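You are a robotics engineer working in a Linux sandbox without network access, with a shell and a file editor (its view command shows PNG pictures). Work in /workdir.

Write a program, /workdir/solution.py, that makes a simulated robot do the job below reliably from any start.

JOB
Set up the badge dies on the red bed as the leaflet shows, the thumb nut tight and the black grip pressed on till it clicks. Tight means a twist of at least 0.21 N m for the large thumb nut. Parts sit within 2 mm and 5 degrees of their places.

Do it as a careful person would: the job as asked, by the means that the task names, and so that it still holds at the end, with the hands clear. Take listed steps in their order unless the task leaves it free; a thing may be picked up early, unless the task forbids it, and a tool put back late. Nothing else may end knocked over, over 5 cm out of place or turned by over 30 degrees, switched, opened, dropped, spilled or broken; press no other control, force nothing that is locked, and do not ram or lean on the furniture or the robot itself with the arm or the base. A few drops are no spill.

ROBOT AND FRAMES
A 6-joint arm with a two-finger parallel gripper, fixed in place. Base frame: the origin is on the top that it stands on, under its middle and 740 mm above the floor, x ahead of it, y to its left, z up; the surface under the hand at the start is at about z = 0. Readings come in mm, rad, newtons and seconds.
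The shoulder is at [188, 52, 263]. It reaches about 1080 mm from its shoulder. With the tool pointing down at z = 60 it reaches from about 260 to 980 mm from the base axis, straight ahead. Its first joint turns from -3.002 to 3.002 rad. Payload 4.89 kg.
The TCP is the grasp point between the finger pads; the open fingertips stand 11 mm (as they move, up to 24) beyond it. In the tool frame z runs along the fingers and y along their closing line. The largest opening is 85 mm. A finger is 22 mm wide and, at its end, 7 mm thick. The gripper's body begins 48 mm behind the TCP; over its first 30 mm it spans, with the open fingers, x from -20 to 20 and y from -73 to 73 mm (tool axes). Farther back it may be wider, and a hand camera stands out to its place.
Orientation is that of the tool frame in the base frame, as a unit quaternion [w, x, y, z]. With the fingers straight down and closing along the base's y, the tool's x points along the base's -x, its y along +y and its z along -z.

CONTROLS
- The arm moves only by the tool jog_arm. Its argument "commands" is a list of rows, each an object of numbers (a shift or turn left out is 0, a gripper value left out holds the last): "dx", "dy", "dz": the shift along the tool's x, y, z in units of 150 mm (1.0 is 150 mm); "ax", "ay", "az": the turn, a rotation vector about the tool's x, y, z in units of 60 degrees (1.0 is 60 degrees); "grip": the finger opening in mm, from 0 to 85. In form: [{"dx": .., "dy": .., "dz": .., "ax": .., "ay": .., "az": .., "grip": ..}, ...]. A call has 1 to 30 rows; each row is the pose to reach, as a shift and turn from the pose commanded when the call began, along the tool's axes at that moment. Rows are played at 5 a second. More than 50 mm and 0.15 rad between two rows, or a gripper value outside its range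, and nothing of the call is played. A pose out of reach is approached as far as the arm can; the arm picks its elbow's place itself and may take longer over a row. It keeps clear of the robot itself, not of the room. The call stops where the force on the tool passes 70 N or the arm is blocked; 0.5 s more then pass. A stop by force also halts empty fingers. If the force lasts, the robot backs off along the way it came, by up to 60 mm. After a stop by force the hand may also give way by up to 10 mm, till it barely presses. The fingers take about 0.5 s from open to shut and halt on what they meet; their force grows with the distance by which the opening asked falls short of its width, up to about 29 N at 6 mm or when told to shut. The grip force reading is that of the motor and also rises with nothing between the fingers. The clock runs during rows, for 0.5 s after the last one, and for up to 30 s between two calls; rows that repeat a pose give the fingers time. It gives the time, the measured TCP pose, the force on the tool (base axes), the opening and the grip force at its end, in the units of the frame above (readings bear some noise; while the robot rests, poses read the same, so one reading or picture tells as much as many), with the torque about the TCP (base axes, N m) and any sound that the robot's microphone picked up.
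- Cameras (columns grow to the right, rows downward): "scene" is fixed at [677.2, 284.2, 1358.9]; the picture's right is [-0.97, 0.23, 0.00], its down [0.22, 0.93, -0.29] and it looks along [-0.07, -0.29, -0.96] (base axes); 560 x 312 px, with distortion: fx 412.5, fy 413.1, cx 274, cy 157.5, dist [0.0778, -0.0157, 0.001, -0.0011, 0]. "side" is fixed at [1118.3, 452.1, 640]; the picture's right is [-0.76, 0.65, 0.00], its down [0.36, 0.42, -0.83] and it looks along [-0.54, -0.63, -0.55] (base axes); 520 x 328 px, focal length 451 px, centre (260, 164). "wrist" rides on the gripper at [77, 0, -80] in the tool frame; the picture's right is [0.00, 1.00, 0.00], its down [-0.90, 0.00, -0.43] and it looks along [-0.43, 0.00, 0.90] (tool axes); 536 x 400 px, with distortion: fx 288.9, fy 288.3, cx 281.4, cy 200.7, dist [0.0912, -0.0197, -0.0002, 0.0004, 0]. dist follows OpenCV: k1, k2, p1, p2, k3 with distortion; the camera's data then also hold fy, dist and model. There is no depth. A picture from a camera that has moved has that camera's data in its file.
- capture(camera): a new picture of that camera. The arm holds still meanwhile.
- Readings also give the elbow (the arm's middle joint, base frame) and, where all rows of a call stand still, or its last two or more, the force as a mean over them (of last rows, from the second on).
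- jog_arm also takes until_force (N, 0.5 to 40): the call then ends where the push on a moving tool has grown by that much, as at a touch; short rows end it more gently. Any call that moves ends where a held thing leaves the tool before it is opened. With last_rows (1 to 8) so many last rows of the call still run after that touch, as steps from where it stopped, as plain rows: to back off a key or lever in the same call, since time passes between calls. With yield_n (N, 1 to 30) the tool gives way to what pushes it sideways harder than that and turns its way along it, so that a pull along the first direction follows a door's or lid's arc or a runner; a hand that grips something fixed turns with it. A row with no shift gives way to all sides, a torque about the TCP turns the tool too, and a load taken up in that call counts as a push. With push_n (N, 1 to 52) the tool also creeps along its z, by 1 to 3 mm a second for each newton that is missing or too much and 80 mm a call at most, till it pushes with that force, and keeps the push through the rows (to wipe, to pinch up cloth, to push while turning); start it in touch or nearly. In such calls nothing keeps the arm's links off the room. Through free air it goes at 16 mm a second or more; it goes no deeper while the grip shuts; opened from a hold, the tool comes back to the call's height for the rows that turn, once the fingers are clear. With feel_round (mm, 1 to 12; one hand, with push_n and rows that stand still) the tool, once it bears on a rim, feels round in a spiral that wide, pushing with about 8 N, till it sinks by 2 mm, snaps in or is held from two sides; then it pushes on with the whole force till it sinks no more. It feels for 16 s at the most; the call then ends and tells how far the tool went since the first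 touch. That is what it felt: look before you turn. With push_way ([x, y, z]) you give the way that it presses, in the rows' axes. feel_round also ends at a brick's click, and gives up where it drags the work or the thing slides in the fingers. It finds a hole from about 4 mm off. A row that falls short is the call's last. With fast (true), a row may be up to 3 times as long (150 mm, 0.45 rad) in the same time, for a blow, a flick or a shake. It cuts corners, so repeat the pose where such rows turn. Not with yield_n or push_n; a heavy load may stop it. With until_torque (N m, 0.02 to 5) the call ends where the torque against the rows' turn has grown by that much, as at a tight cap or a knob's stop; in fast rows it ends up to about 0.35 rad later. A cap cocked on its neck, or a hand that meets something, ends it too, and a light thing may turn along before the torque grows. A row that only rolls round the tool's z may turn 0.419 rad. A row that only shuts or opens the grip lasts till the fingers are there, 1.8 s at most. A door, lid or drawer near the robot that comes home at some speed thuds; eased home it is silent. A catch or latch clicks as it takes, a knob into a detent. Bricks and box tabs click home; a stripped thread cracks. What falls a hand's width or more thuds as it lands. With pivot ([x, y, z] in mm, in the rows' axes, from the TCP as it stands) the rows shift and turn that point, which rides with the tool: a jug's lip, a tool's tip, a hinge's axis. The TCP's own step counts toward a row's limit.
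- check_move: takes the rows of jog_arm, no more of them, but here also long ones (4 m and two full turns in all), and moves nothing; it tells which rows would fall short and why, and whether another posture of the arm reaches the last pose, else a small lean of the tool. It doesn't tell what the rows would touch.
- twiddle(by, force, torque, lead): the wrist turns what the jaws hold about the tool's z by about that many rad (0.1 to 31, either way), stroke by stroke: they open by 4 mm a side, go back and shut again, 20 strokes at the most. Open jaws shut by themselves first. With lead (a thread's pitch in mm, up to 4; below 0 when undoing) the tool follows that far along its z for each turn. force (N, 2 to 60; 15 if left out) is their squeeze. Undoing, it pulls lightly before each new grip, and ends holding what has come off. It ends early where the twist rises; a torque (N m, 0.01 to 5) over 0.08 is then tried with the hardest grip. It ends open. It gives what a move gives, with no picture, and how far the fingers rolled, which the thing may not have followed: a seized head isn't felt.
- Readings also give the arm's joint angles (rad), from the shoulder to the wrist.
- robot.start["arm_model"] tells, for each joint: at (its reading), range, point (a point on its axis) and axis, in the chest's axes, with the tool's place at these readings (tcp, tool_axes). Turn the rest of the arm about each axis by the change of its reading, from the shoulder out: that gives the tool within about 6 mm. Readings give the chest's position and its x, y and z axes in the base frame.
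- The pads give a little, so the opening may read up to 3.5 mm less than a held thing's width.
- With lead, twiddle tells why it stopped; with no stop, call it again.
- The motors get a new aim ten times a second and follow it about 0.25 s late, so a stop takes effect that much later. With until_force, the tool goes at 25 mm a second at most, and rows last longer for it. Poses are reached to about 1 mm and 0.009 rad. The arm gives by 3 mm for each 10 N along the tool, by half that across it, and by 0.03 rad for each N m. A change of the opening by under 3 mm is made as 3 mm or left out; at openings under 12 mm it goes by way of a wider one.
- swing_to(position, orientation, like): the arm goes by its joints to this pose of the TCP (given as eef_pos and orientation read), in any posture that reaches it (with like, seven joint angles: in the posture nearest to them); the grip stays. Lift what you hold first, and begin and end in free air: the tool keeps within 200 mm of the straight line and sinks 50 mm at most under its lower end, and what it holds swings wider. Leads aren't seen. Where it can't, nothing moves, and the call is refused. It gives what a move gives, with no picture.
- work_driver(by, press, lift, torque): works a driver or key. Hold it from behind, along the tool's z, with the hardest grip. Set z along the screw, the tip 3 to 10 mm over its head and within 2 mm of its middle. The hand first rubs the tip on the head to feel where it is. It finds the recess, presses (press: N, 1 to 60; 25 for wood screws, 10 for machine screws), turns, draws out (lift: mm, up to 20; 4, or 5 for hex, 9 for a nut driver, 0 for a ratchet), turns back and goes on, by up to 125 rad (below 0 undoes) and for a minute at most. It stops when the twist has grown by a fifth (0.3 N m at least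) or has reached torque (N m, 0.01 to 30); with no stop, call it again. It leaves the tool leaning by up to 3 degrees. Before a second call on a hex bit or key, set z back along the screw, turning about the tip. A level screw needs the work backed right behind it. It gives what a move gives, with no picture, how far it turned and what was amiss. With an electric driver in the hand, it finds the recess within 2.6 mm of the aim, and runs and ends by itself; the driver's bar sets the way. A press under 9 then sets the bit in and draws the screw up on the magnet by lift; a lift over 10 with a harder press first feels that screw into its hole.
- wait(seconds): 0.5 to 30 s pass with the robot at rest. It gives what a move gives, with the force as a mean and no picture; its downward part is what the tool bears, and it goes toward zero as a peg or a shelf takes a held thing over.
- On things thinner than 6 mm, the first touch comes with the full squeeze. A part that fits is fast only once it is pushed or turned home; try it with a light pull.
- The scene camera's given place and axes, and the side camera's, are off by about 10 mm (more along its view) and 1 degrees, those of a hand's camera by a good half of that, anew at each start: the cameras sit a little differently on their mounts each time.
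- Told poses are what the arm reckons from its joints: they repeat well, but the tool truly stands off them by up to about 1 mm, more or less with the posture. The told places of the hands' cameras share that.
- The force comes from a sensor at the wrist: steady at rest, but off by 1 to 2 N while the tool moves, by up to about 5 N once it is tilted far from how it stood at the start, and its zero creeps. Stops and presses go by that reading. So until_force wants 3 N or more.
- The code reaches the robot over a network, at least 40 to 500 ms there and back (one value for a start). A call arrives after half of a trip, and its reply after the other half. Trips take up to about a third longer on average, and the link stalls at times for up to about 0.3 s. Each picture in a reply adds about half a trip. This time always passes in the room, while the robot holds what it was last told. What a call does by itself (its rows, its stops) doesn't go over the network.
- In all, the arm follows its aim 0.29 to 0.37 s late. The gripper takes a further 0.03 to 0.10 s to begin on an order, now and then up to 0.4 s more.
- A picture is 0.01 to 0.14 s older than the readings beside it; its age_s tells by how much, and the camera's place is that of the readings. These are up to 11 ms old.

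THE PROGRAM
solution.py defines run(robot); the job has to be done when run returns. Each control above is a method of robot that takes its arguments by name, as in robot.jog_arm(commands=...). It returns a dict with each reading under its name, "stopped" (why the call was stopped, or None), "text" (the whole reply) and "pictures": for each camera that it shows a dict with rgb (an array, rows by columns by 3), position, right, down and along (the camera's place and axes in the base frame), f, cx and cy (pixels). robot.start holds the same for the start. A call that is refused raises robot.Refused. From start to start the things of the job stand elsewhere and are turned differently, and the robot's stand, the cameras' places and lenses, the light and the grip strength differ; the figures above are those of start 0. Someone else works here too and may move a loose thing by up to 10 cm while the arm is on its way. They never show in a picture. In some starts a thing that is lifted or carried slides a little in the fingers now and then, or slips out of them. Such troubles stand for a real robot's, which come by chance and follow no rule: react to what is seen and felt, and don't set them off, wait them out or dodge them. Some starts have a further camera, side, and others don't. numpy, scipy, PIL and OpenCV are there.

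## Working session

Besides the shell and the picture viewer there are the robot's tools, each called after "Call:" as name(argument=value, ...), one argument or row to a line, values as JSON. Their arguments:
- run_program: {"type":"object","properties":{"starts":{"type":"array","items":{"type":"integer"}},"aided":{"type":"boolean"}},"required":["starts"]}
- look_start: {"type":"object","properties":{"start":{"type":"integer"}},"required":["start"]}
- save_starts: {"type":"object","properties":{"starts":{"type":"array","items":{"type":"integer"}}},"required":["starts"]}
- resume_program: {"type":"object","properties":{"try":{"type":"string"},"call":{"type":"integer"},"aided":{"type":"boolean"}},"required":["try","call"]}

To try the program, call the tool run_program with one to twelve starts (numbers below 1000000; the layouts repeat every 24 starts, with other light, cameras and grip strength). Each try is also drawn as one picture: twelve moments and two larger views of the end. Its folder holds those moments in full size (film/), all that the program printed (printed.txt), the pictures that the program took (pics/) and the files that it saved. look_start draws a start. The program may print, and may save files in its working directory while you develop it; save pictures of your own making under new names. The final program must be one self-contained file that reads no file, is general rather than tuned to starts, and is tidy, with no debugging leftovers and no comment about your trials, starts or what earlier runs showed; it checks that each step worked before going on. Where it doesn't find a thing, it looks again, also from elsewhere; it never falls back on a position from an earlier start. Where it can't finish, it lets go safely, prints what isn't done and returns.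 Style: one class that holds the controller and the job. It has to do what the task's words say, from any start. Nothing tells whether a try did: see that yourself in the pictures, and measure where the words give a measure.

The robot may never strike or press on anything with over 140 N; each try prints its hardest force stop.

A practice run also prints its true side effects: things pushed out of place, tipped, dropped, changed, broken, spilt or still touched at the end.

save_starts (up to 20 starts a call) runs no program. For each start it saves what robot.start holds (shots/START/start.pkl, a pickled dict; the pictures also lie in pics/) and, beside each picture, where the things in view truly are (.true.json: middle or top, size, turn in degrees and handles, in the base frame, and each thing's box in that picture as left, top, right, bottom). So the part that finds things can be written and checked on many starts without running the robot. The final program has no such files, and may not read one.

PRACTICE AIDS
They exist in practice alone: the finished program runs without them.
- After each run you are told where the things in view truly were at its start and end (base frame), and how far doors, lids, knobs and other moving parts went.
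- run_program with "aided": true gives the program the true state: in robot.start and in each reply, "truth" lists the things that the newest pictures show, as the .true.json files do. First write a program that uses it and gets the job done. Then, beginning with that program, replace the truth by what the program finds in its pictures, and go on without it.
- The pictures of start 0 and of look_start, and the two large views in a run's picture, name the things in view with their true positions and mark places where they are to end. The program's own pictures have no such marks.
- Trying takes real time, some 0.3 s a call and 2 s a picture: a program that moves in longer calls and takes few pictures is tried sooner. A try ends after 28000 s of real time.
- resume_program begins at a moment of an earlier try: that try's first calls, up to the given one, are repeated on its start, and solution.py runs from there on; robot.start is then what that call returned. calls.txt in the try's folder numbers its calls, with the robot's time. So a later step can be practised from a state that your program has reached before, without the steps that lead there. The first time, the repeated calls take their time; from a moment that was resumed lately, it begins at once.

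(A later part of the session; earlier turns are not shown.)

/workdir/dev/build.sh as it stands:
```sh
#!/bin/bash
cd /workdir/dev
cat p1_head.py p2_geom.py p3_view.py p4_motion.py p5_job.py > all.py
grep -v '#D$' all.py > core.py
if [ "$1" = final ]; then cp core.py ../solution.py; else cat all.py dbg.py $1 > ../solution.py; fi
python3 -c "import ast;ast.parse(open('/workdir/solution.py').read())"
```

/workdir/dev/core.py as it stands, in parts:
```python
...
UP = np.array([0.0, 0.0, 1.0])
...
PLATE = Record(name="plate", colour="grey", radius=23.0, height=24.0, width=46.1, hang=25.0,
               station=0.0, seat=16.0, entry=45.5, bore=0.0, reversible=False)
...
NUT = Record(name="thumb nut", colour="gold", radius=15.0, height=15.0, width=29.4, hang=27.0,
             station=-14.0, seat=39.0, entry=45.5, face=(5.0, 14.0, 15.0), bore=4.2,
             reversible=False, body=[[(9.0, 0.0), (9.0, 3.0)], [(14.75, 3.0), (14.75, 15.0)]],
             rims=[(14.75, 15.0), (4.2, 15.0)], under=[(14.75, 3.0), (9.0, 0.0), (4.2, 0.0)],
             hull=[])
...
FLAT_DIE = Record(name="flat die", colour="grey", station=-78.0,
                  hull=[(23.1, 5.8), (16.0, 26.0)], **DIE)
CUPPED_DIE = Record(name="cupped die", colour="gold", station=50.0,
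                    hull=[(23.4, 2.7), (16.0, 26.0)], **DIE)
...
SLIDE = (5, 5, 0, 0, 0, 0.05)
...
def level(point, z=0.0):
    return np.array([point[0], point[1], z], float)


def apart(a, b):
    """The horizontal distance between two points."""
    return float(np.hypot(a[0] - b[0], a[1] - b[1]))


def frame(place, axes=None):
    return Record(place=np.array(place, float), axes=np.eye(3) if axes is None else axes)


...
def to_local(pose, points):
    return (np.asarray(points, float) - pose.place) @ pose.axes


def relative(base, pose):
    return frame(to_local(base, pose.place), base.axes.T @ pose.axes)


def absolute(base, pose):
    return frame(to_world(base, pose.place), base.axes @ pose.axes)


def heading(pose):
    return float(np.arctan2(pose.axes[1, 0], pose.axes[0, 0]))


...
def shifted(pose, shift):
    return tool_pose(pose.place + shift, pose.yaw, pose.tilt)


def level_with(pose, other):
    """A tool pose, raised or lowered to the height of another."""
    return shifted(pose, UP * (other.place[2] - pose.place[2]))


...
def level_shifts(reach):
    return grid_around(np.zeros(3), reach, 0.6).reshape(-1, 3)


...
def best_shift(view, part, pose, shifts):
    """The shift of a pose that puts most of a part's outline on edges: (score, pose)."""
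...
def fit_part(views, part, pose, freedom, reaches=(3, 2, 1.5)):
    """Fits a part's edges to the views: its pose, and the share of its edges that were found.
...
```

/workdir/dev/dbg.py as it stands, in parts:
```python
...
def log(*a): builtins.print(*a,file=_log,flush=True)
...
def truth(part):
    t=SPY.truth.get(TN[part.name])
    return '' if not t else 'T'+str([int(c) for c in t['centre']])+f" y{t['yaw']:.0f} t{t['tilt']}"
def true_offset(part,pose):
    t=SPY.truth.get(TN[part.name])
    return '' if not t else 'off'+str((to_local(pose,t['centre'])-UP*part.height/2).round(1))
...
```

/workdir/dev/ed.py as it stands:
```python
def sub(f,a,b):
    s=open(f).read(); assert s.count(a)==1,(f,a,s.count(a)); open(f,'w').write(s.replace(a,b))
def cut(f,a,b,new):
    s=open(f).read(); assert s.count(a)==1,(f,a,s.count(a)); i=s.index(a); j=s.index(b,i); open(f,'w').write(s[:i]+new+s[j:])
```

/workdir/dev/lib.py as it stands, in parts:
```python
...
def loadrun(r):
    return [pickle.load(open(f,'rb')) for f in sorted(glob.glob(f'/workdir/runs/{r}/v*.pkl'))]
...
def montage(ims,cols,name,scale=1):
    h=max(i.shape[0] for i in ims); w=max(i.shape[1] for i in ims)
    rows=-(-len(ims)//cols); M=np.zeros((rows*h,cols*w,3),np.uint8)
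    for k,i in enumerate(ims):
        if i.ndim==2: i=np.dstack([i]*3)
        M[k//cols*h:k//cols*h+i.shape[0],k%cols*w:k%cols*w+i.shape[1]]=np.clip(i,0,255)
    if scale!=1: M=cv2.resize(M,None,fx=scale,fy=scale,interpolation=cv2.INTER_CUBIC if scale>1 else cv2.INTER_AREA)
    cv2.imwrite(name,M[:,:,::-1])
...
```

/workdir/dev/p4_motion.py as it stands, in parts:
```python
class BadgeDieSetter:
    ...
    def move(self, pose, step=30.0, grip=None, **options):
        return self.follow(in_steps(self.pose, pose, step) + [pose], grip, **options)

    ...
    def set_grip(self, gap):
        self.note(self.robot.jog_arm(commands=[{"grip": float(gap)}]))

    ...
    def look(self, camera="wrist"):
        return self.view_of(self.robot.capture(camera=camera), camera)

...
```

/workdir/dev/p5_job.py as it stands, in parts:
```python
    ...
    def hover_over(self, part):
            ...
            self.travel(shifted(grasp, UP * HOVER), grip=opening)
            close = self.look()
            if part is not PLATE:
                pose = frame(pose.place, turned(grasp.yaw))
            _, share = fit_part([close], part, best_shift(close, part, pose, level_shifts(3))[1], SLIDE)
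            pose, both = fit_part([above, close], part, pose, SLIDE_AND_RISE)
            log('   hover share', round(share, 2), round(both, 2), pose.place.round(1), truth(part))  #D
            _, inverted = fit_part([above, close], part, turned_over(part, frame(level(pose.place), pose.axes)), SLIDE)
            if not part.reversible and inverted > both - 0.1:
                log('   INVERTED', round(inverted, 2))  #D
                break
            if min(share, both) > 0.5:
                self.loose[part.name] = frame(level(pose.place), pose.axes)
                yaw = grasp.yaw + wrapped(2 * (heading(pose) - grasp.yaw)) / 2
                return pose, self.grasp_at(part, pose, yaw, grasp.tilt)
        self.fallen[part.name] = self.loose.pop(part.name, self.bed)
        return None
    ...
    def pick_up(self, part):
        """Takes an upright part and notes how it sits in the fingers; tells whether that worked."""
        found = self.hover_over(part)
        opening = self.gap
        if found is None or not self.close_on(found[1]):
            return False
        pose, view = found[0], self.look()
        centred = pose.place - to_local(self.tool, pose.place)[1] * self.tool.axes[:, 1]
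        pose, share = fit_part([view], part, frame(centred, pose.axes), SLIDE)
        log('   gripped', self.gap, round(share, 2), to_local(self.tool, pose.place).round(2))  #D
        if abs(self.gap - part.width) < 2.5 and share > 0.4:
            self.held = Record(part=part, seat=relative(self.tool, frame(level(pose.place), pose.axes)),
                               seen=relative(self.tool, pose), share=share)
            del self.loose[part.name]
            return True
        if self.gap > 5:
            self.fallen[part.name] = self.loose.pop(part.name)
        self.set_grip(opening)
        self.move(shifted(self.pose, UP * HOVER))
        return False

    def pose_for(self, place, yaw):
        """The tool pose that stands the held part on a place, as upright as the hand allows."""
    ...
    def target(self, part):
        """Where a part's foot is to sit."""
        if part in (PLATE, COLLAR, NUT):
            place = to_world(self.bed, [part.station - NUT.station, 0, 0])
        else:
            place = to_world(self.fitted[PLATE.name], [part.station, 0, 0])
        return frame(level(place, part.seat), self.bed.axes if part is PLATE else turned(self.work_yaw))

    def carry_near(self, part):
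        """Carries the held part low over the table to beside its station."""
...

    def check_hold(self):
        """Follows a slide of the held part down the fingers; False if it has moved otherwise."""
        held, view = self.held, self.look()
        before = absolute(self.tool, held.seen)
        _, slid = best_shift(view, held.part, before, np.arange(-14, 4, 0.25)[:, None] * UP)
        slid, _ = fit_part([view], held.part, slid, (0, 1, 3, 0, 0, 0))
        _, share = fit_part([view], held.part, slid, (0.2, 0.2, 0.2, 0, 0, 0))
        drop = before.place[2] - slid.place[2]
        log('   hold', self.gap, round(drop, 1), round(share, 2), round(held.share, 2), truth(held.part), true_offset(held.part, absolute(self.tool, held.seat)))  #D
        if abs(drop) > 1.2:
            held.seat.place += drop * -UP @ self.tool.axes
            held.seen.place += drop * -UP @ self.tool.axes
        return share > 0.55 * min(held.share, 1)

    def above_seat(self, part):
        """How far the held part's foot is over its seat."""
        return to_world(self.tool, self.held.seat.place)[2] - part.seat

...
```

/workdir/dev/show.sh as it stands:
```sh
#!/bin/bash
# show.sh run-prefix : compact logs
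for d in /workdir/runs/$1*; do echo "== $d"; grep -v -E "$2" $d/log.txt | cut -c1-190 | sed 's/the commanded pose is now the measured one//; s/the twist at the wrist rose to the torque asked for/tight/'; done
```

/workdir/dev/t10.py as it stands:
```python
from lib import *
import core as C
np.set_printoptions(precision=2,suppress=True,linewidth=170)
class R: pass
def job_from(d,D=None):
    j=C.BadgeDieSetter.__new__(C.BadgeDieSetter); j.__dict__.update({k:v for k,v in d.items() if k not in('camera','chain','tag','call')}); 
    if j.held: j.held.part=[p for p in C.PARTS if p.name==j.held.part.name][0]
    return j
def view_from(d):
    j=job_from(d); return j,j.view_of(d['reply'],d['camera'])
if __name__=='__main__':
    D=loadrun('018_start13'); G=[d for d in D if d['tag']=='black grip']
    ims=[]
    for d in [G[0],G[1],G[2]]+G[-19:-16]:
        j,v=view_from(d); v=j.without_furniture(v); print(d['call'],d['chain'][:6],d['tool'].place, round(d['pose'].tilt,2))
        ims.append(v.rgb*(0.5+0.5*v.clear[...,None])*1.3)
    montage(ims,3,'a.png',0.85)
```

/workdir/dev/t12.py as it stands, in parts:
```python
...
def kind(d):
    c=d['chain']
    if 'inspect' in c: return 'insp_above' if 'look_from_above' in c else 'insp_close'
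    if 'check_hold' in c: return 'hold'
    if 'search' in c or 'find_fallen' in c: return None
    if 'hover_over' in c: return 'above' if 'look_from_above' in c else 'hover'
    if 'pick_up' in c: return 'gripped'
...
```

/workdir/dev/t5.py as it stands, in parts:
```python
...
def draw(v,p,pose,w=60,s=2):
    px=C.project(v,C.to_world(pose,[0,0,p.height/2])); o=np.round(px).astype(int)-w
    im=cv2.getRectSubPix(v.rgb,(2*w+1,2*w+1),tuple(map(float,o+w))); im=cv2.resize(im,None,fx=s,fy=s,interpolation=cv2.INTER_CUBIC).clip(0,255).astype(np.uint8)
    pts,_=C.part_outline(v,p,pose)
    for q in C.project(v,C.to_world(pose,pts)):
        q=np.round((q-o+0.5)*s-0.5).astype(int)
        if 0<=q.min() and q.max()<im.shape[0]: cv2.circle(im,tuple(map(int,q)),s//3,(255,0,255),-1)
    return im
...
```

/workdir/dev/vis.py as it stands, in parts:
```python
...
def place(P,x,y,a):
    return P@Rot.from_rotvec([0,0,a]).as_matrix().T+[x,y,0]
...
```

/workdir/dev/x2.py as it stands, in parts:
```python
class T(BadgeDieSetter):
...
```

```bash
cd /workdir/dev; cat > t28.py <<'E'
from t12 import *
ims=[]; R={}
for r in sorted(os.path.basename(p) for pat in ('01[78]_*','022_*') for p in glob.glob('/workdir/runs/'+pat)):
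    for d in loadrun(r):
        if kind(d)=='gripped': g=d
        if kind(d)!='hold': continue
        j,v=view_from(d); P=j.held.part; b=C.absolute(j.tool,j.held.seen)
        _,p=C.best_shift(v,P,b,C.level_shifts(14)); p,sh=C.fit_part([v],P,p,C.SLIDE); e=((p.place-b.place)@j.tool.axes)[:2]
        if np.hypot(*e)>1.3 or sh<0.5:
            print(r,d['call'],P.name,e,round(sh,2)); gj,gv=view_from(g); ims+=[draw(gv,P,C.absolute(gj.tool,j.held.seen),50,2),draw(v,P,p,50,2)]
        R.setdefault(P.name,[]).append([*e,sh])
for k,a in R.items(): print(k,np.percentile(a,[10,50,90],axis=0).T.round(2).tolist())
montage(ims,6,'a.png')
E
python3 t28.py
```

```text
017_start4 113 cupped die [-1.02 -1.3 ] 0.74
017_start4 199 black grip [-7.55  0.01] 0.93
018_start14 194 green ring [ 2.83 -1.17] 0.52
018_start16 124 cupped die [2.17 0.67] 0.58
022_start56 95 flat die [-2.28  0.94] 0.49
022_start58 270 black grip [-5.08  0.15] 0.76
022_start58 293 black grip [-1.31  0.16] 0.64
plate [[-0.56, 0.02, 0.45], [-0.17, 0.04, 0.37], [0.97, 1.01, 1.02]]
nylon collar [[-0.76, -0.41, 0.3], [-0.26, -0.02, 0.19], [0.58, 0.72, 0.84]]
thumb nut [[-0.34, 0.07, 0.41], [-0.29, -0.04, 0.23], [0.93, 1.0, 1.04]]
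flat die [[-0.42, -0.04, 0.46], [-0.28, -0.05, 0.4], [0.9, 0.99, 1.0]]
cupped die [[-0.67, -0.12, 0.41], [-0.27, 0.06, 0.44], [0.68, 0.81, 0.94]]
blue ring [[-0.12, 0.3, 0.57], [-0.41, 0.06, 0.33], [0.67, 0.78, 0.83]]
green ring [[-0.34, 0.01, 0.65], [-0.39, 0.01, 0.42], [0.66, 0.76, 0.81]]
black grip [[-0.78, 0.08, 0.93], [-0.35, 0.01, 0.29], [0.72, 0.85, 1.11]]
```

View /workdir/dev/a.png

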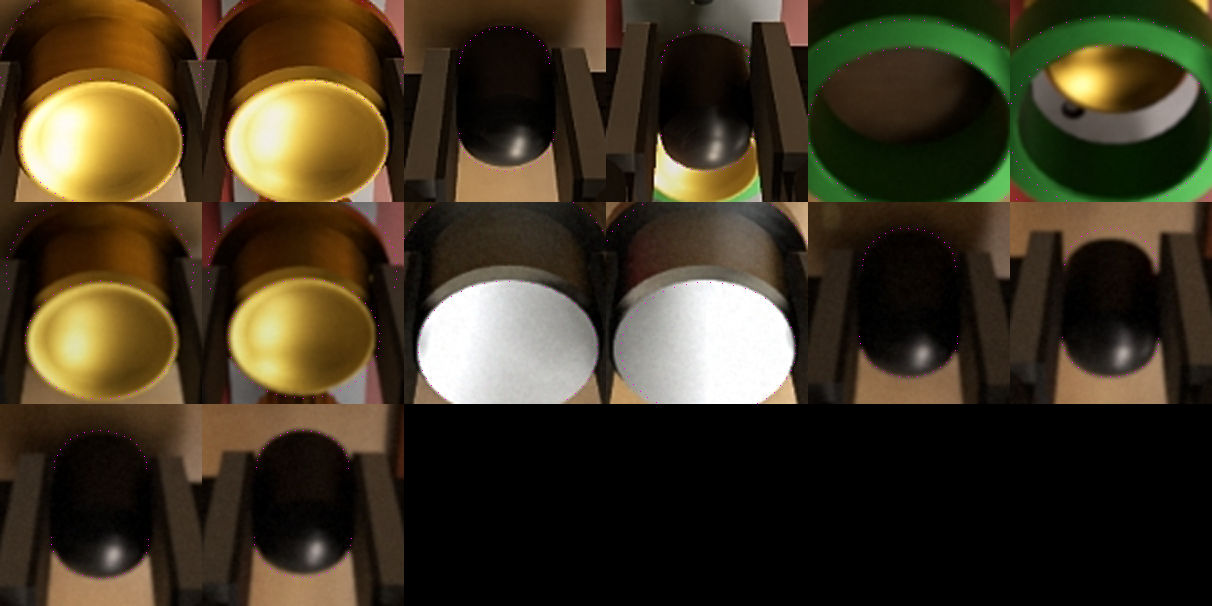

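```bash
cd /workdir/dev && python3 - <<'E'
from ed import *
cut('p5_job.py','    def check_hold(','    def above_seat(','''    def check_hold(self):
        """Whether the held part still sits in the fingers as it did when it was taken."""
        part, view = self.held.part, self.look()
        before = absolute(self.tool, self.held.seen)
        pose, share = fit_part([view], part, best_shift(view, part, before, level_shifts(14))[1], SLIDE)
        log('   hold', self.gap, round(apart(pose.place, before.place), 1), round(share, 2), truth(part), true_offset(part, absolute(self.tool, self.held.seat)))  #D
        return share > 0.35 and apart(pose.place, before.place) < 2

''')
sub('p5_job.py','seen=relative(self.tool, pose), share=share)','seen=relative(self.tool, pose))')
sub('p5_job.py','''            if not part.reversible and inverted > both - 0.1:''','''            if part in (NUT, FLAT_DIE, CUPPED_DIE) and inverted > max(both - 0.18, 0.5):''')
E
cat > drop.py <<'E'
class Dropper(BadgeDieSetter):
    def put_in_place(s, part):
        if not hasattr(s,'rng'): s.rng=np.random.default_rng(int(abs(s.bed.place[0]*100))); s.dropped=set()
        if part.name in s.dropped or abs(s.pose.tilt)>0.05: return super().put_in_place(part)
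        s.dropped.add(part.name); t=s.target(part)
        home=s.pose_for(t.place,heading(t)); side=np.sign(to_local(s.bed,s.pose.place)[1])
        off=s.rng.uniform(50,72) if part is PLATE else s.rng.uniform(5,60)
        s.carry_near(part); over=shifted(home,UP*((36 if part is PLATE else part.entry+7)-part.seat)+side*off*s.bed.axes[:,1])
        s.move(level_with(s.pose,over)); s.move(over,step=16)
        log('   DROP',round(off))
        s.set_grip(s.gap+14); s.fallen[part.name]=frame(level(s.tool.place)); s.held=None
        raise InterruptedError('dropped')
JOB=Dropper
E
./build.sh drop.py
```

```text
(no output)
```

Call:
run_program(
  starts=[72,75,80,85,78,77],
  aided=true,
)

```text
start 72: the program ran to its end; ended at 834 s after 335 calls; force stops 0; side effects: none; picture: runs/030_start72/film.png
truly, at the start (base frame, mm): die plate middle [503.0, -287.0, 12.0], turned 19.0 degrees; nylon collar middle [701.0, -260.0, 6.0], turned 95.0 degrees; flat die middle [337.0, -214.0, 13.0], turned 134.0 degrees; blue die ring middle [745.0, -93.0, 8.0], turned -92.0 degrees; cupped die middle [832.0, -364.0, 13.0], turned -19.0 degrees; green die ring middle [571.0, -66.0, 8.0], turned 117.0 degrees; large thumb nut middle [836.0, -31.0, 8.0], turned -16.0 degrees; plate grip middle [431.0, -69.0, 13.0], turned 178.0 degrees; leaflet middle [547.0, -479.0, 133.0], turned -177.0 degrees
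truly, at the end (base frame, mm): die plate middle [567.0, -160.0, 28.0], turned 179.0 degrees; nylon collar middle [581.0, -160.0, 33.0], turned 101.0 degrees; flat die middle [644.0, -168.0, 48.0], turned 137.0 degrees; blue die ring middle [745.0, -93.0, 8.0], turned -92.0 degrees; cupped die middle [832.0, -364.0, 13.0], turned -19.0 degrees; green die ring middle [571.0, -66.0, 8.0], turned 117.0 degrees; large thumb nut middle [581.0, -159.0, 46.0], turned 112.0 degrees; plate grip middle [431.0, -69.0, 13.0], turned 178.0 degrees
Stopped: the flat die was not found. Not done: flat die, cupped die, blue ring, green ring, black grip.

start 75: the program ran to its end; ended at 1509 s after 654 calls; force stops 0; side effects: none; picture: runs/030_start75/film.png
truly, at the start (base frame, mm): die plate middle [396.0, -382.0, 12.0], turned -9.0 degrees; nylon collar middle [826.0, -367.0, 6.0], turned -46.0 degrees; flat die middle [493.0, -135.0, 13.0], turned 20.0 degrees; blue die ring middle [607.0, -367.0, 8.0], turned 32.0 degrees; cupped die middle [762.0, -174.0, 13.0], turned -47.0 degrees; green die ring middle [358.0, -171.0, 8.0], turned 59.0 degrees; large thumb nut middle [773.0, -295.0, 8.0], turned 137.0 degrees; plate grip middle [322.0, -309.0, 13.0], turned 124.0 degrees; leaflet middle [558.0, -566.0, 133.0], turned 179.0 degrees
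truly, at the end (base frame, mm): die plate middle [532.0, -258.0, 28.0], turned 175.0 degrees; nylon collar middle [547.0, -259.0, 34.0], turned 36.0 degrees; flat die middle [610.0, -264.0, 41.0], turned -134.0 degrees; blue die ring middle [609.0, -264.0, 42.0], turned -93.0 degrees; cupped die middle [482.0, -254.0, 41.0], turned -140.0 degrees; green die ring middle [482.0, -254.0, 42.0], turned -66.0 degrees; large thumb nut middle [546.0, -259.0, 47.0], turned -153.0 degrees; plate grip middle [438.0, -250.0, 41.0], turned 117.0 degrees; leaflet middle [558.0, -566.0, 133.0], turned 179.0 degrees

start 80: the program ran to its end; ended at 252 s after 133 calls; force stops 0; side effects: none; picture: runs/030_start80/film.png
truly, at the start (base frame, mm): die plate middle [439.0, -81.0, 12.0], turned -160.0 degrees; nylon collar middle [642.0, -246.0, 6.0], turned 64.0 degrees; flat die middle [296.0, -195.0, 13.0], turned 136.0 degrees; blue die ring middle [779.0, -20.0, 8.0], turned 89.0 degrees; cupped die middle [688.0, -178.0, 13.0], turned 124.0 degrees; green die ring middle [380.0, -275.0, 8.0], turned -114.0 degrees; large thumb nut middle [560.0, -253.0, 8.0], turned -6.0 degrees; plate grip middle [476.0, -291.0, 13.0], turned 115.0 degrees; leaflet middle [600.0, -484.0, 133.0], turned -173.0 degrees
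truly, at the end (base frame, mm): die plate middle [500.0, -102.0, 12.0], turned -172.0 degrees; nylon collar middle [642.0, -246.0, 6.0], turned 64.0 degrees; flat die middle [296.0, -195.0, 13.0], turned 136.0 degrees; blue die ring middle [779.0, -20.0, 8.0], turned 89.0 degrees; cupped die middle [688.0, -178.0, 13.0], turned 124.0 degrees; green die ring middle [380.0, -275.0, 8.0], turned -114.0 degrees; large thumb nut middle [560.0, -253.0, 8.0], turned -6.0 degrees; plate grip middle [476.0, -291.0, 13.0], turned 115.0 degrees; leaflet middle [600.0, -484.0, 133.0], turned -173.0 degrees
Stopped: the plate could not be fitted. Not done: plate, nylon collar, thumb nut, flat die, cupped die, blue ring, green ring, black grip.

start 85: the program ran to its end; ended at 374 s after 180 calls; force stops 0; side effects: die nut on the floor; picture: runs/030_start85/film.png
truly, at the start (base frame, mm): die plate middle [498.0, -245.0, 12.0], turned -20.0 degrees; nylon collar middle [621.0, -34.0, 6.0], turned -19.0 degrees; flat die middle [302.0, -180.0, 13.0], turned -126.0 degrees; blue die ring middle [699.0, -239.0, 8.0], turned 2.0 degrees; cupped die middle [843.0, -101.0, 13.0], turned -173.0 degrees; green die ring middle [412.0, 14.0, 8.0], turned 26.0 degrees; large thumb nut middle [766.0, -6.0, 8.0], turned 172.0 degrees; plate grip middle [268.0, -24.0, 13.0], turned 56.0 degrees; leaflet middle [658.0, -444.0, 133.0], turned -175.0 degrees
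truly, at the end (base frame, mm): die plate middle [580.0, -129.0, 28.0], turned -173.0 degrees; nylon collar middle [594.0, -127.0, 34.0], turned 30.0 degrees; flat die middle [302.0, -180.0, 13.0], turned -126.0 degrees; blue die ring middle [700.0, -243.0, 8.0], turned 1.0 degrees; cupped die middle [843.0, -101.0, 13.0], turned -173.0 degrees; green die ring middle [412.0, 14.0, 8.0], turned 26.0 degrees; large thumb nut middle [1430.0, -457.0, -732.0], turned -30.0 degrees; plate grip middle [268.0, -24.0, 13.0], turned 56.0 degrees
Stopped: the thumb nut was not found. Not done: thumb nut, flat die, cupped die, blue ring, green ring, black grip.

start 78: the program ran to its end; ended at 2112 s after 917 calls; force stops 0; side effects: none; picture: runs/030_start78/film.png
truly, at the start (base frame, mm): die plate middle [286.0, -721.0, 12.0], turned -99.0 degrees; nylon collar middle [18.0, -381.0, 6.0], turned -154.0 degrees; flat die middle [189.0, -829.0, 13.0], turned -88.0 degrees; blue die ring middle [366.0, -281.0, 8.0], turned 156.0 degrees; cupped die middle [273.0, -391.0, 13.0], turned -14.0 degrees; green die ring middle [106.0, -514.0, 8.0], turned 108.0 degrees; large thumb nut middle [269.0, -287.0, 8.0], turned 33.0 degrees; plate grip middle [49.0, -756.0, 13.0], turned -136.0 degrees; glitter jar middle [572.0, -12.0, 28.0], turned -122.0 degrees; leaflet middle [511.0, -536.0, 133.0], turned -94.0 degrees
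truly, at the end (base frame, mm): die plate middle [187.0, -582.0, 28.0], turned -94.0 degrees; nylon collar middle [186.0, -568.0, 33.0], turned 173.0 degrees; flat die middle [191.0, -505.0, 41.0], turned 5.0 degrees; blue die ring middle [191.0, -505.0, 42.0], turned -62.0 degrees; cupped die middle [184.0, -633.0, 41.0], turned -11.0 degrees; green die ring middle [184.0, -633.0, 42.0], turned -110.0 degrees; large thumb nut middle [187.0, -568.0, 46.0], turned -26.0 degrees; plate grip middle [181.0, -676.0, 41.0], turned -41.0 degrees; leaflet middle [511.0, -536.0, 133.0], turned -94.0 degrees

start 77: the program ran to its end; ended at 964 s after 450 calls; force stops 0; side effects: none; picture: runs/030_start77/film.png
truly, at the start (base frame, mm): die plate middle [624.0, -15.0, 12.0], turned -12.0 degrees; nylon collar middle [353.0, -137.0, 6.0], turned 106.0 degrees; flat die middle [882.0, -68.0, 13.0], turned -19.0 degrees; blue die ring middle [546.0, -274.0, 8.0], turned 133.0 degrees; cupped die middle [467.0, 26.0, 13.0], turned -11.0 degrees; green die ring middle [767.0, -266.0, 8.0], turned 0.0 degrees; large thumb nut middle [388.0, -300.0, 8.0], turned -42.0 degrees; plate grip middle [809.0, 15.0, 13.0], turned -161.0 degrees; leaflet middle [684.0, 198.0, 133.0], turned 5.0 degrees
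truly, at the end (base frame, mm): die plate middle [584.0, -125.0, 28.0], turned 2.0 degrees; nylon collar middle [570.0, -125.0, 33.0], turned 77.0 degrees; flat die middle [506.0, -128.0, 41.0], turned -90.0 degrees; blue die ring middle [506.0, -129.0, 42.0], turned 141.0 degrees; cupped die middle [634.0, -124.0, 41.0], turned -17.0 degrees; green die ring middle [634.0, -124.0, 42.0], turned -43.0 degrees; large thumb nut middle [570.0, -126.0, 46.0], turned -169.0 degrees; plate grip middle [678.0, -123.0, 41.0], turned 84.0 degrees; leaflet middle [684.0, 198.0, 133.0], turned 5.0 degrees
```

```bash
cd /workdir/dev; ls; wc -l p*.py; cat brief.sh; ls /workdir; ls /workdir/runs 2>/dev/null | tail -20
```

```text
a.png
all.py
b.png
ba.py
base.py
brief.sh
build.sh
c.png
chk.py
collect.py
core.py
dbg.py
drop.py
ed.py
fix0.npy
geo.py
geo0.pkl
good_021.py
lay.py
lib.py
m_scene0.png
m_scene1.png
m_side0.png
m_side1.png
m_wrist0.png
m_wrist1.png
mech.py
mont.py
p1_head.py
p2_geom.py
p3_view.py
p4_motion.py
p5_job.py
r.py
show.sh
t1.py
t10.py
t11.py
t12.py
t13.py
t14.py
t15.py
t16.py
t17.py
t18.py
t19.py
t2.py
t20.py
t21.py
t22.py
t23.py
t24.py
t25.py
t26.py
t27.py
t28.py
t3.py
t4.py
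t5.py
t6.py
t7.py
t8.py
t9.py
vis.py
x1.py
x2.py
x3.py
   92 p1_head.py
  185 p2_geom.py
  477 p3_view.py
  398 p4_motion.py
  523 p5_job.py
 1675 total
#!/bin/bash
./show.sh $1 '^   (stock|grasp 0|gripped|twiddle None|hover share (1|0.[6-9])|inspect [a-z ]* (1|0.[6-9])|touch (-|)[01]\.|hold [0-9.]+ (-|)[01]\.[0-9] (1|0.[6-9])|INTERRUPTED (dropped|stopped in row [0-9]+: the held)|touch [67]\.|.*heard: snap|push [23]|twiddle tight|fallen spot 0\.[01])'"$2"
dev
pics
runs
shots
solution.py
start0
022_start54
022_start55
022_start56
022_start57
022_start58
022_start59
022_start61
022_start71
024_start54
028_start56
029_start198
029_start318
029_start54
029_start558
030_start72
030_start75
030_start77
030_start78
030_start80
030_start85
```

```bash
cd /workdir/dev; cat p1_head.py p2_geom.py
```

```text
"""Sets up the badge dies on the red bed, step by step as the leaflet shows.

Lengths are in mm and angles in rad. The hand camera is calibrated on the bed's outline; each part
is found by its colour and outline, measured again in the fingers, fitted by feel and then checked.
"""
import itertools
from types import SimpleNamespace as Record

import cv2
import numpy as np
from scipy.optimize import least_squares
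from scipy.spatial.transform import Rotation

UP = np.array([0.0, 0.0, 1.0])

# The arm: link lengths, and the sideways offset of the wrist from the first joint.
UPPER_ARM, FOREARM, WRIST_LINK, HAND, WRIST_OFFSET = 425.0, 392.0, 100.0, 242.0, 134.0
ELBOW_RADIUS, LINK_RADIUS = 70.0, 50.0
SPAN_LIMITS = (175.0, 800.0)
ROLL_LIMIT = 2.95
CAMERA_PLACE = np.array([77.0, 0.0, -80.0])
SURVEY_HEIGHT = 325.0
BACK_LEAN_LIMIT = 100.0

# The robot's stand: the middle and size of its foot, and the place and radius of its post.
STAND_MIDDLE, STAND_SIZE = (25.0, -38.0, 0.0), (300.0, 355.0, 105.0)
POST_PLACE, POST_RADIUS = (-70.0, -175.0, 0.0), 30.0

# The bed. Its frame has the origin under the stud and x toward the grip's end.
BED_LENGTH, BED_WIDTH, BED_TOP, BED_FILLET, BED_MIDDLE = 224.0, 83.6, 16.0, 2.0, 12.2
STUD_TOP = np.array([0.0, 0.0, 45.5])
PIN_TOP = np.array([27.0, 12.0, 25.5])
ASSEMBLY_TOP = 55.0

# The leaflet: its width, how far back its top edge leans, its height and the depth of its stand.
LEAFLET_WIDTH, LEAFLET_LEAN, LEAFLET_HEIGHT, LEAFLET_DEPTH = 424.0, 134.0, 265.0, 195.0


# The plate, in its own frame: the origin under its middle, x toward the grip's end.
PLATE_LENGTH, PLATE_WIDTH, PLATE_TOP = 212.0, 46.0, 12.0
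PLATE_HOLES = [(-14.0, 0.0, 4.3), (13.0, 12.0, 3.37)]
PLATE_PEGS = [-78.0, 50.0, 94.0]

# The parts. width: the opening that holds it; hang: how far its foot is under the TCP when held;
# station: its place along the plate; seat and entry: its foot's height when home and where it
# first meets its stud, peg or die; face: a flat patch of its colour (inner and outer radius,
# height); body: its convex pieces; rims and under: the edges seen from above and from below;
# hull: what makes up its outline. Shapes are given as circles (radius, height).
PLATE = Record(name="plate", colour="grey", radius=23.0, height=24.0, width=46.1, hang=25.0,
               station=0.0, seat=16.0, entry=45.5, bore=0.0, reversible=False)
COLLAR = Record(name="nylon collar", colour="white", radius=11.0, height=11.0, width=21.7,
                hang=26.5, station=-14.0, seat=28.0, entry=45.5, face=(5.5, 10.5, 11.0), bore=4.4,
                reversible=True, body=[[(11.0, 0.0), (11.0, 11.0)]],
                rims=[(10.9, 11.0), (4.55, 11.0)], under=[(10.9, 0.0), (4.55, 0.0)],
                hull=[(10.9, 0.0), (10.9, 11.0)])
NUT = Record(name="thumb nut", colour="gold", radius=15.0, height=15.0, width=29.4, hang=27.0,
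             station=-14.0, seat=39.0, entry=45.5, face=(5.0, 14.0, 15.0), bore=4.2,
             reversible=False, body=[[(9.0, 0.0), (9.0, 3.0)], [(14.75, 3.0), (14.75, 15.0)]],
             rims=[(14.75, 15.0), (4.2, 15.0)], under=[(14.75, 3.0), (9.0, 0.0), (4.2, 0.0)],
             hull=[])
DIE = dict(radius=23.0, height=26.0, width=34.6, hang=31.0, seat=28.0, entry=40.0,
           face=(0.0, 21.0, 9.0), bore=0.0, reversible=False,
           body=[[(23.0, 0.0), (23.0, 6.0)], [(17.4, 6.0), (17.4, 24.0), (16.0, 26.0)]],
           rims=[(16.0, 26.0)], under=[(23.0, 0.0), (5.2, 0.0)])
FLAT_DIE = Record(name="flat die", colour="grey", station=-78.0,
                  hull=[(23.1, 5.8), (16.0, 26.0)], **DIE)
CUPPED_DIE = Record(name="cupped die", colour="gold", station=50.0,
                    hull=[(23.4, 2.7), (16.0, 26.0)], **DIE)
RING = dict(radius=24.0, height=16.0, width=47.5, hang=25.0, seat=34.0, entry=54.0,
            face=(18.5, 23.5, 16.0), bore=18.2, reversible=True,
            body=[[(23.8, 0.0), (23.8, 16.0)]], rims=[(23.6, 16.0), (18.2, 16.0)],
            under=[(23.6, 0.0), (18.2, 0.0)], hull=[])
BLUE_RING = Record(name="blue ring", colour="blue", station=-78.0, **RING)
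GREEN_RING = Record(name="green ring", colour="green", station=50.0, **RING)
GRIP = Record(name="black grip", colour="black", radius=11.0, height=26.0, width=21.8, hang=31.0,
              station=94.0, seat=28.0, entry=40.0, face=(0.0, 10.5, 13.0), bore=0.0,
              reversible=False, body=[[(10.7, 0.0), (9.6, 22.5), (6.5, 25.0), (2.0, 26.0)]],
              rims=[], under=[], hull=[(10.5, 1.0), (9.3, 23.4)])
PARTS = [PLATE, COLLAR, NUT, FLAT_DIE, CUPPED_DIE, BLUE_RING, GREEN_RING, GRIP]
LOOKALIKES = {"gold": ["gold"], "grey": ["grey", "white"], "white": ["grey"],
              "black": ["grey", "blue", "green"], "blue": [], "green": []}

# How far a fit may move a part: shifts along and turns about the part's own axes.
SLIDE = (5, 5, 0, 0, 0, 0.05)
SLIDE_AND_RISE = (5, 5, 3, 0, 0, 0.05)
ANY_WAY = (5, 5, 5, 0.2, 0.2, 0.05)

WORK_AREA, REACH = (560.0, 380.0), 1000.0
TILT_LIMITS = (-1.0, 0.625)
HOVER = 32.0
CARRY_HEIGHT = 36.0
NUT_TORQUE, NUT_PITCH = 0.3, 1.25

def turned(angle):
    """The rotation by an angle about the vertical."""
    c, s = np.cos(angle), np.sin(angle)
    return np.array([[c, -s, 0.0], [s, c, 0.0], [0.0, 0.0, 1.0]])


def rotation(vector):
    return Rotation.from_rotvec(vector).as_matrix()


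def rotation_vector(matrix):
    return Rotation.from_matrix(matrix).as_rotvec()


def wrapped(angle):
    return (angle + np.pi) % (2 * np.pi) - np.pi


def unit(vectors):
    return vectors / (np.linalg.norm(vectors, axis=-1, keepdims=True) + 1e-12)


def level(point, z=0.0):
    return np.array([point[0], point[1], z], float)


def apart(a, b):
    """The horizontal distance between two points."""
    return float(np.hypot(a[0] - b[0], a[1] - b[1]))


def frame(place, axes=None):
    return Record(place=np.array(place, float), axes=np.eye(3) if axes is None else axes)


def to_world(pose, points):
    return np.asarray(points, float) @ pose.axes.T + pose.place


def to_local(pose, points):
    return (np.asarray(points, float) - pose.place) @ pose.axes


def relative(base, pose):
    return frame(to_local(base, pose.place), base.axes.T @ pose.axes)


def absolute(base, pose):
    return frame(to_world(base, pose.place), base.axes @ pose.axes)


def heading(pose):
    return float(np.arctan2(pose.axes[1, 0], pose.axes[0, 0]))


def tool_pose(place, yaw, tilt=0.0):
    """Fingers down, the camera's side toward yaw, the fingers then tilted away from that side."""
    axes = turned(yaw) @ np.diag([1.0, -1.0, -1.0]) @ rotation([0.0, -tilt, 0.0])
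    return Record(place=np.array(place, float), axes=axes, yaw=yaw, tilt=tilt)


def shifted(pose, shift):
    return tool_pose(pose.place + shift, pose.yaw, pose.tilt)


def level_with(pose, other):
    """A tool pose, raised or lowered to the height of another."""
    return shifted(pose, UP * (other.place[2] - pose.place[2]))


def between(a, b, share):
    return tool_pose(a.place + (b.place - a.place) * share, a.yaw + (b.yaw - a.yaw) * share,
                     a.tilt + (b.tilt - a.tilt) * share)


def in_steps(a, b, step, turn_step=0.135):
    """Evenly spaced tool poses after a, up to and with b."""
    count = max(np.linalg.norm(b.place - a.place) / step,
                np.hypot(b.yaw - a.yaw, b.tilt - a.tilt) / turn_step, 1)
    count = int(np.ceil(count))
    return [between(a, b, (i + 1) / count) for i in range(count)]


def fingertip(gap):
    """How far the fingertips stand beyond the TCP at this opening."""
    return float(np.interp(gap, [0, 22, 30, 46, 60, 85], [24.4, 24.1, 23.7, 21.7, 19.2, 11.0]))


def hand_spheres(gap):
    """Spheres (x, y, z, radius; tool frame) that cover the fingers, the gripper and its camera."""
    tip, half = fingertip(gap), gap / 2
    side = [(x, half + 3.5, tip - 3.5, 4.5) for x in (-7, 0, 7)]
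    side += [(x, half + 6, tip - 20, 8) for x in (-5, 5)]
    side += [(0, half + 13, tip - 42, 15), (0, min(half + 14, 50), -55, 25)]
    middle = [(0, 0, z, 45) for z in (-95, -140, -190)] + [(77, 0, -90, 35)]
    return np.array(side + [(x, -y, z, r) for x, y, z, r in side] + middle, float)


def block(pose, length, width, top, radius=0.0):
    """An upright obstacle: a rectangle, grown by a radius."""
    return Record(pose=pose, half=np.array([length, width]) / 2, top=top, radius=radius)


def distance_across(obstacle, points):
    outside = np.maximum(np.abs(to_local(obstacle.pose, points)[..., :2]) - obstacle.half, 0)
    return np.linalg.norm(outside, axis=-1) - obstacle.radius


def distance_to_block(obstacle, points):
    across = np.maximum(distance_across(obstacle, points), 0)
    return np.hypot(across, np.maximum(points[..., 2] - obstacle.top, 0))


def distance_to_leaflet(leaflet, points):
    """The leaflet's frame lies in the middle of its foot, with y toward its back."""
    local = to_local(leaflet, points)
    section, face = local[:, 1:], np.array([LEAFLET_LEAN, LEAFLET_HEIGHT])
    nearest = np.clip(section @ face / (face @ face), 0, 1)[:, None] * face
    gap = np.linalg.norm(section - nearest, axis=1)
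    behind = section[:, 0] * LEAFLET_HEIGHT > section[:, 1] * LEAFLET_LEAN
    gap[behind & (section[:, 1] < LEAFLET_HEIGHT)] = 0
    return np.hypot(gap, np.maximum(np.abs(local[:, 0]) - LEAFLET_WIDTH / 2, 0))


def distance_to_walls(leaflet, points):
    """Walls may stand at the robot's end of the table, and at a slant right behind the leaflet."""
    x, y, _ = to_local(leaflet, points).T
    lengthwise = np.round(leaflet.axes[:, 0])
    return np.minimum(points @ lengthwise * np.sign(leaflet.place @ lengthwise),
                      LEAFLET_DEPTH - 0.3 * np.maximum(abs(x) - LEAFLET_WIDTH / 2, 0) - y)


def circle(radius, z, count=24):
    angles = np.linspace(0, 2 * np.pi, count, endpoint=False)
    return np.column_stack([radius * np.cos(angles), radius * np.sin(angles), np.full(count, z)])


def pieces_of(part):
    """A part's convex pieces, each as points in the part's frame."""
    if part is PLATE:
        return [lattice(PLATE_LENGTH, PLATE_WIDTH, PLATE_TOP, (9, 2, 2))]
    return [np.vstack([circle(*ring) for ring in piece]) for piece in part.body]


def body_of(part, pose):
    return to_world(pose, np.vstack(pieces_of(part)))


def middle_of(part, pose):
    return to_world(pose, UP * (PLATE_TOP if part is PLATE else part.height) / 2)


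def reoriented(part, pose, axes):
    """A part's pose with other axes, but with its middle in the same place."""
    return frame(middle_of(part, pose) - middle_of(part, frame(np.zeros(3), axes)), axes)


def turned_over(part, pose, axis=(1, 0, 0)):
    """A part's pose after half a turn about one of its own axes."""
    return reoriented(part, pose, pose.axes @ rotation(np.pi * np.array(axis)))


def lean_of(pose):
    """The angle between a frame's z and the vertical."""
    return float(np.arccos(np.clip(pose.axes[2, 2], -1, 1)))


def footprint(part, pose):
    if part is PLATE:
        return block(pose, PLATE_LENGTH, PLATE_WIDTH, pose.place[2] + part.height)
    return block(pose, 0, 0, pose.place[2] + part.height, part.radius)


def lattice(length, width, height, counts=(15, 15, 15)):
    """Points that fill a box, which stands on the origin."""
    x, y, z = np.meshgrid(*[np.linspace(-0.5, 0.5, count) for count in counts])
    return np.column_stack([x.ravel() * length, y.ravel() * width, (z.ravel() + 0.5) * height])


def leaflet_points(leaflet):
    """Points that fill the leaflet and its stand."""
    x, y, z = (lattice(LEAFLET_WIDTH, 1, 1) + [0, 0.5, 0]).T
    return to_world(leaflet, np.column_stack([x, y * (1 - z) * LEAFLET_DEPTH + z * LEAFLET_LEAN,
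                                              z * LEAFLET_HEIGHT]))
```

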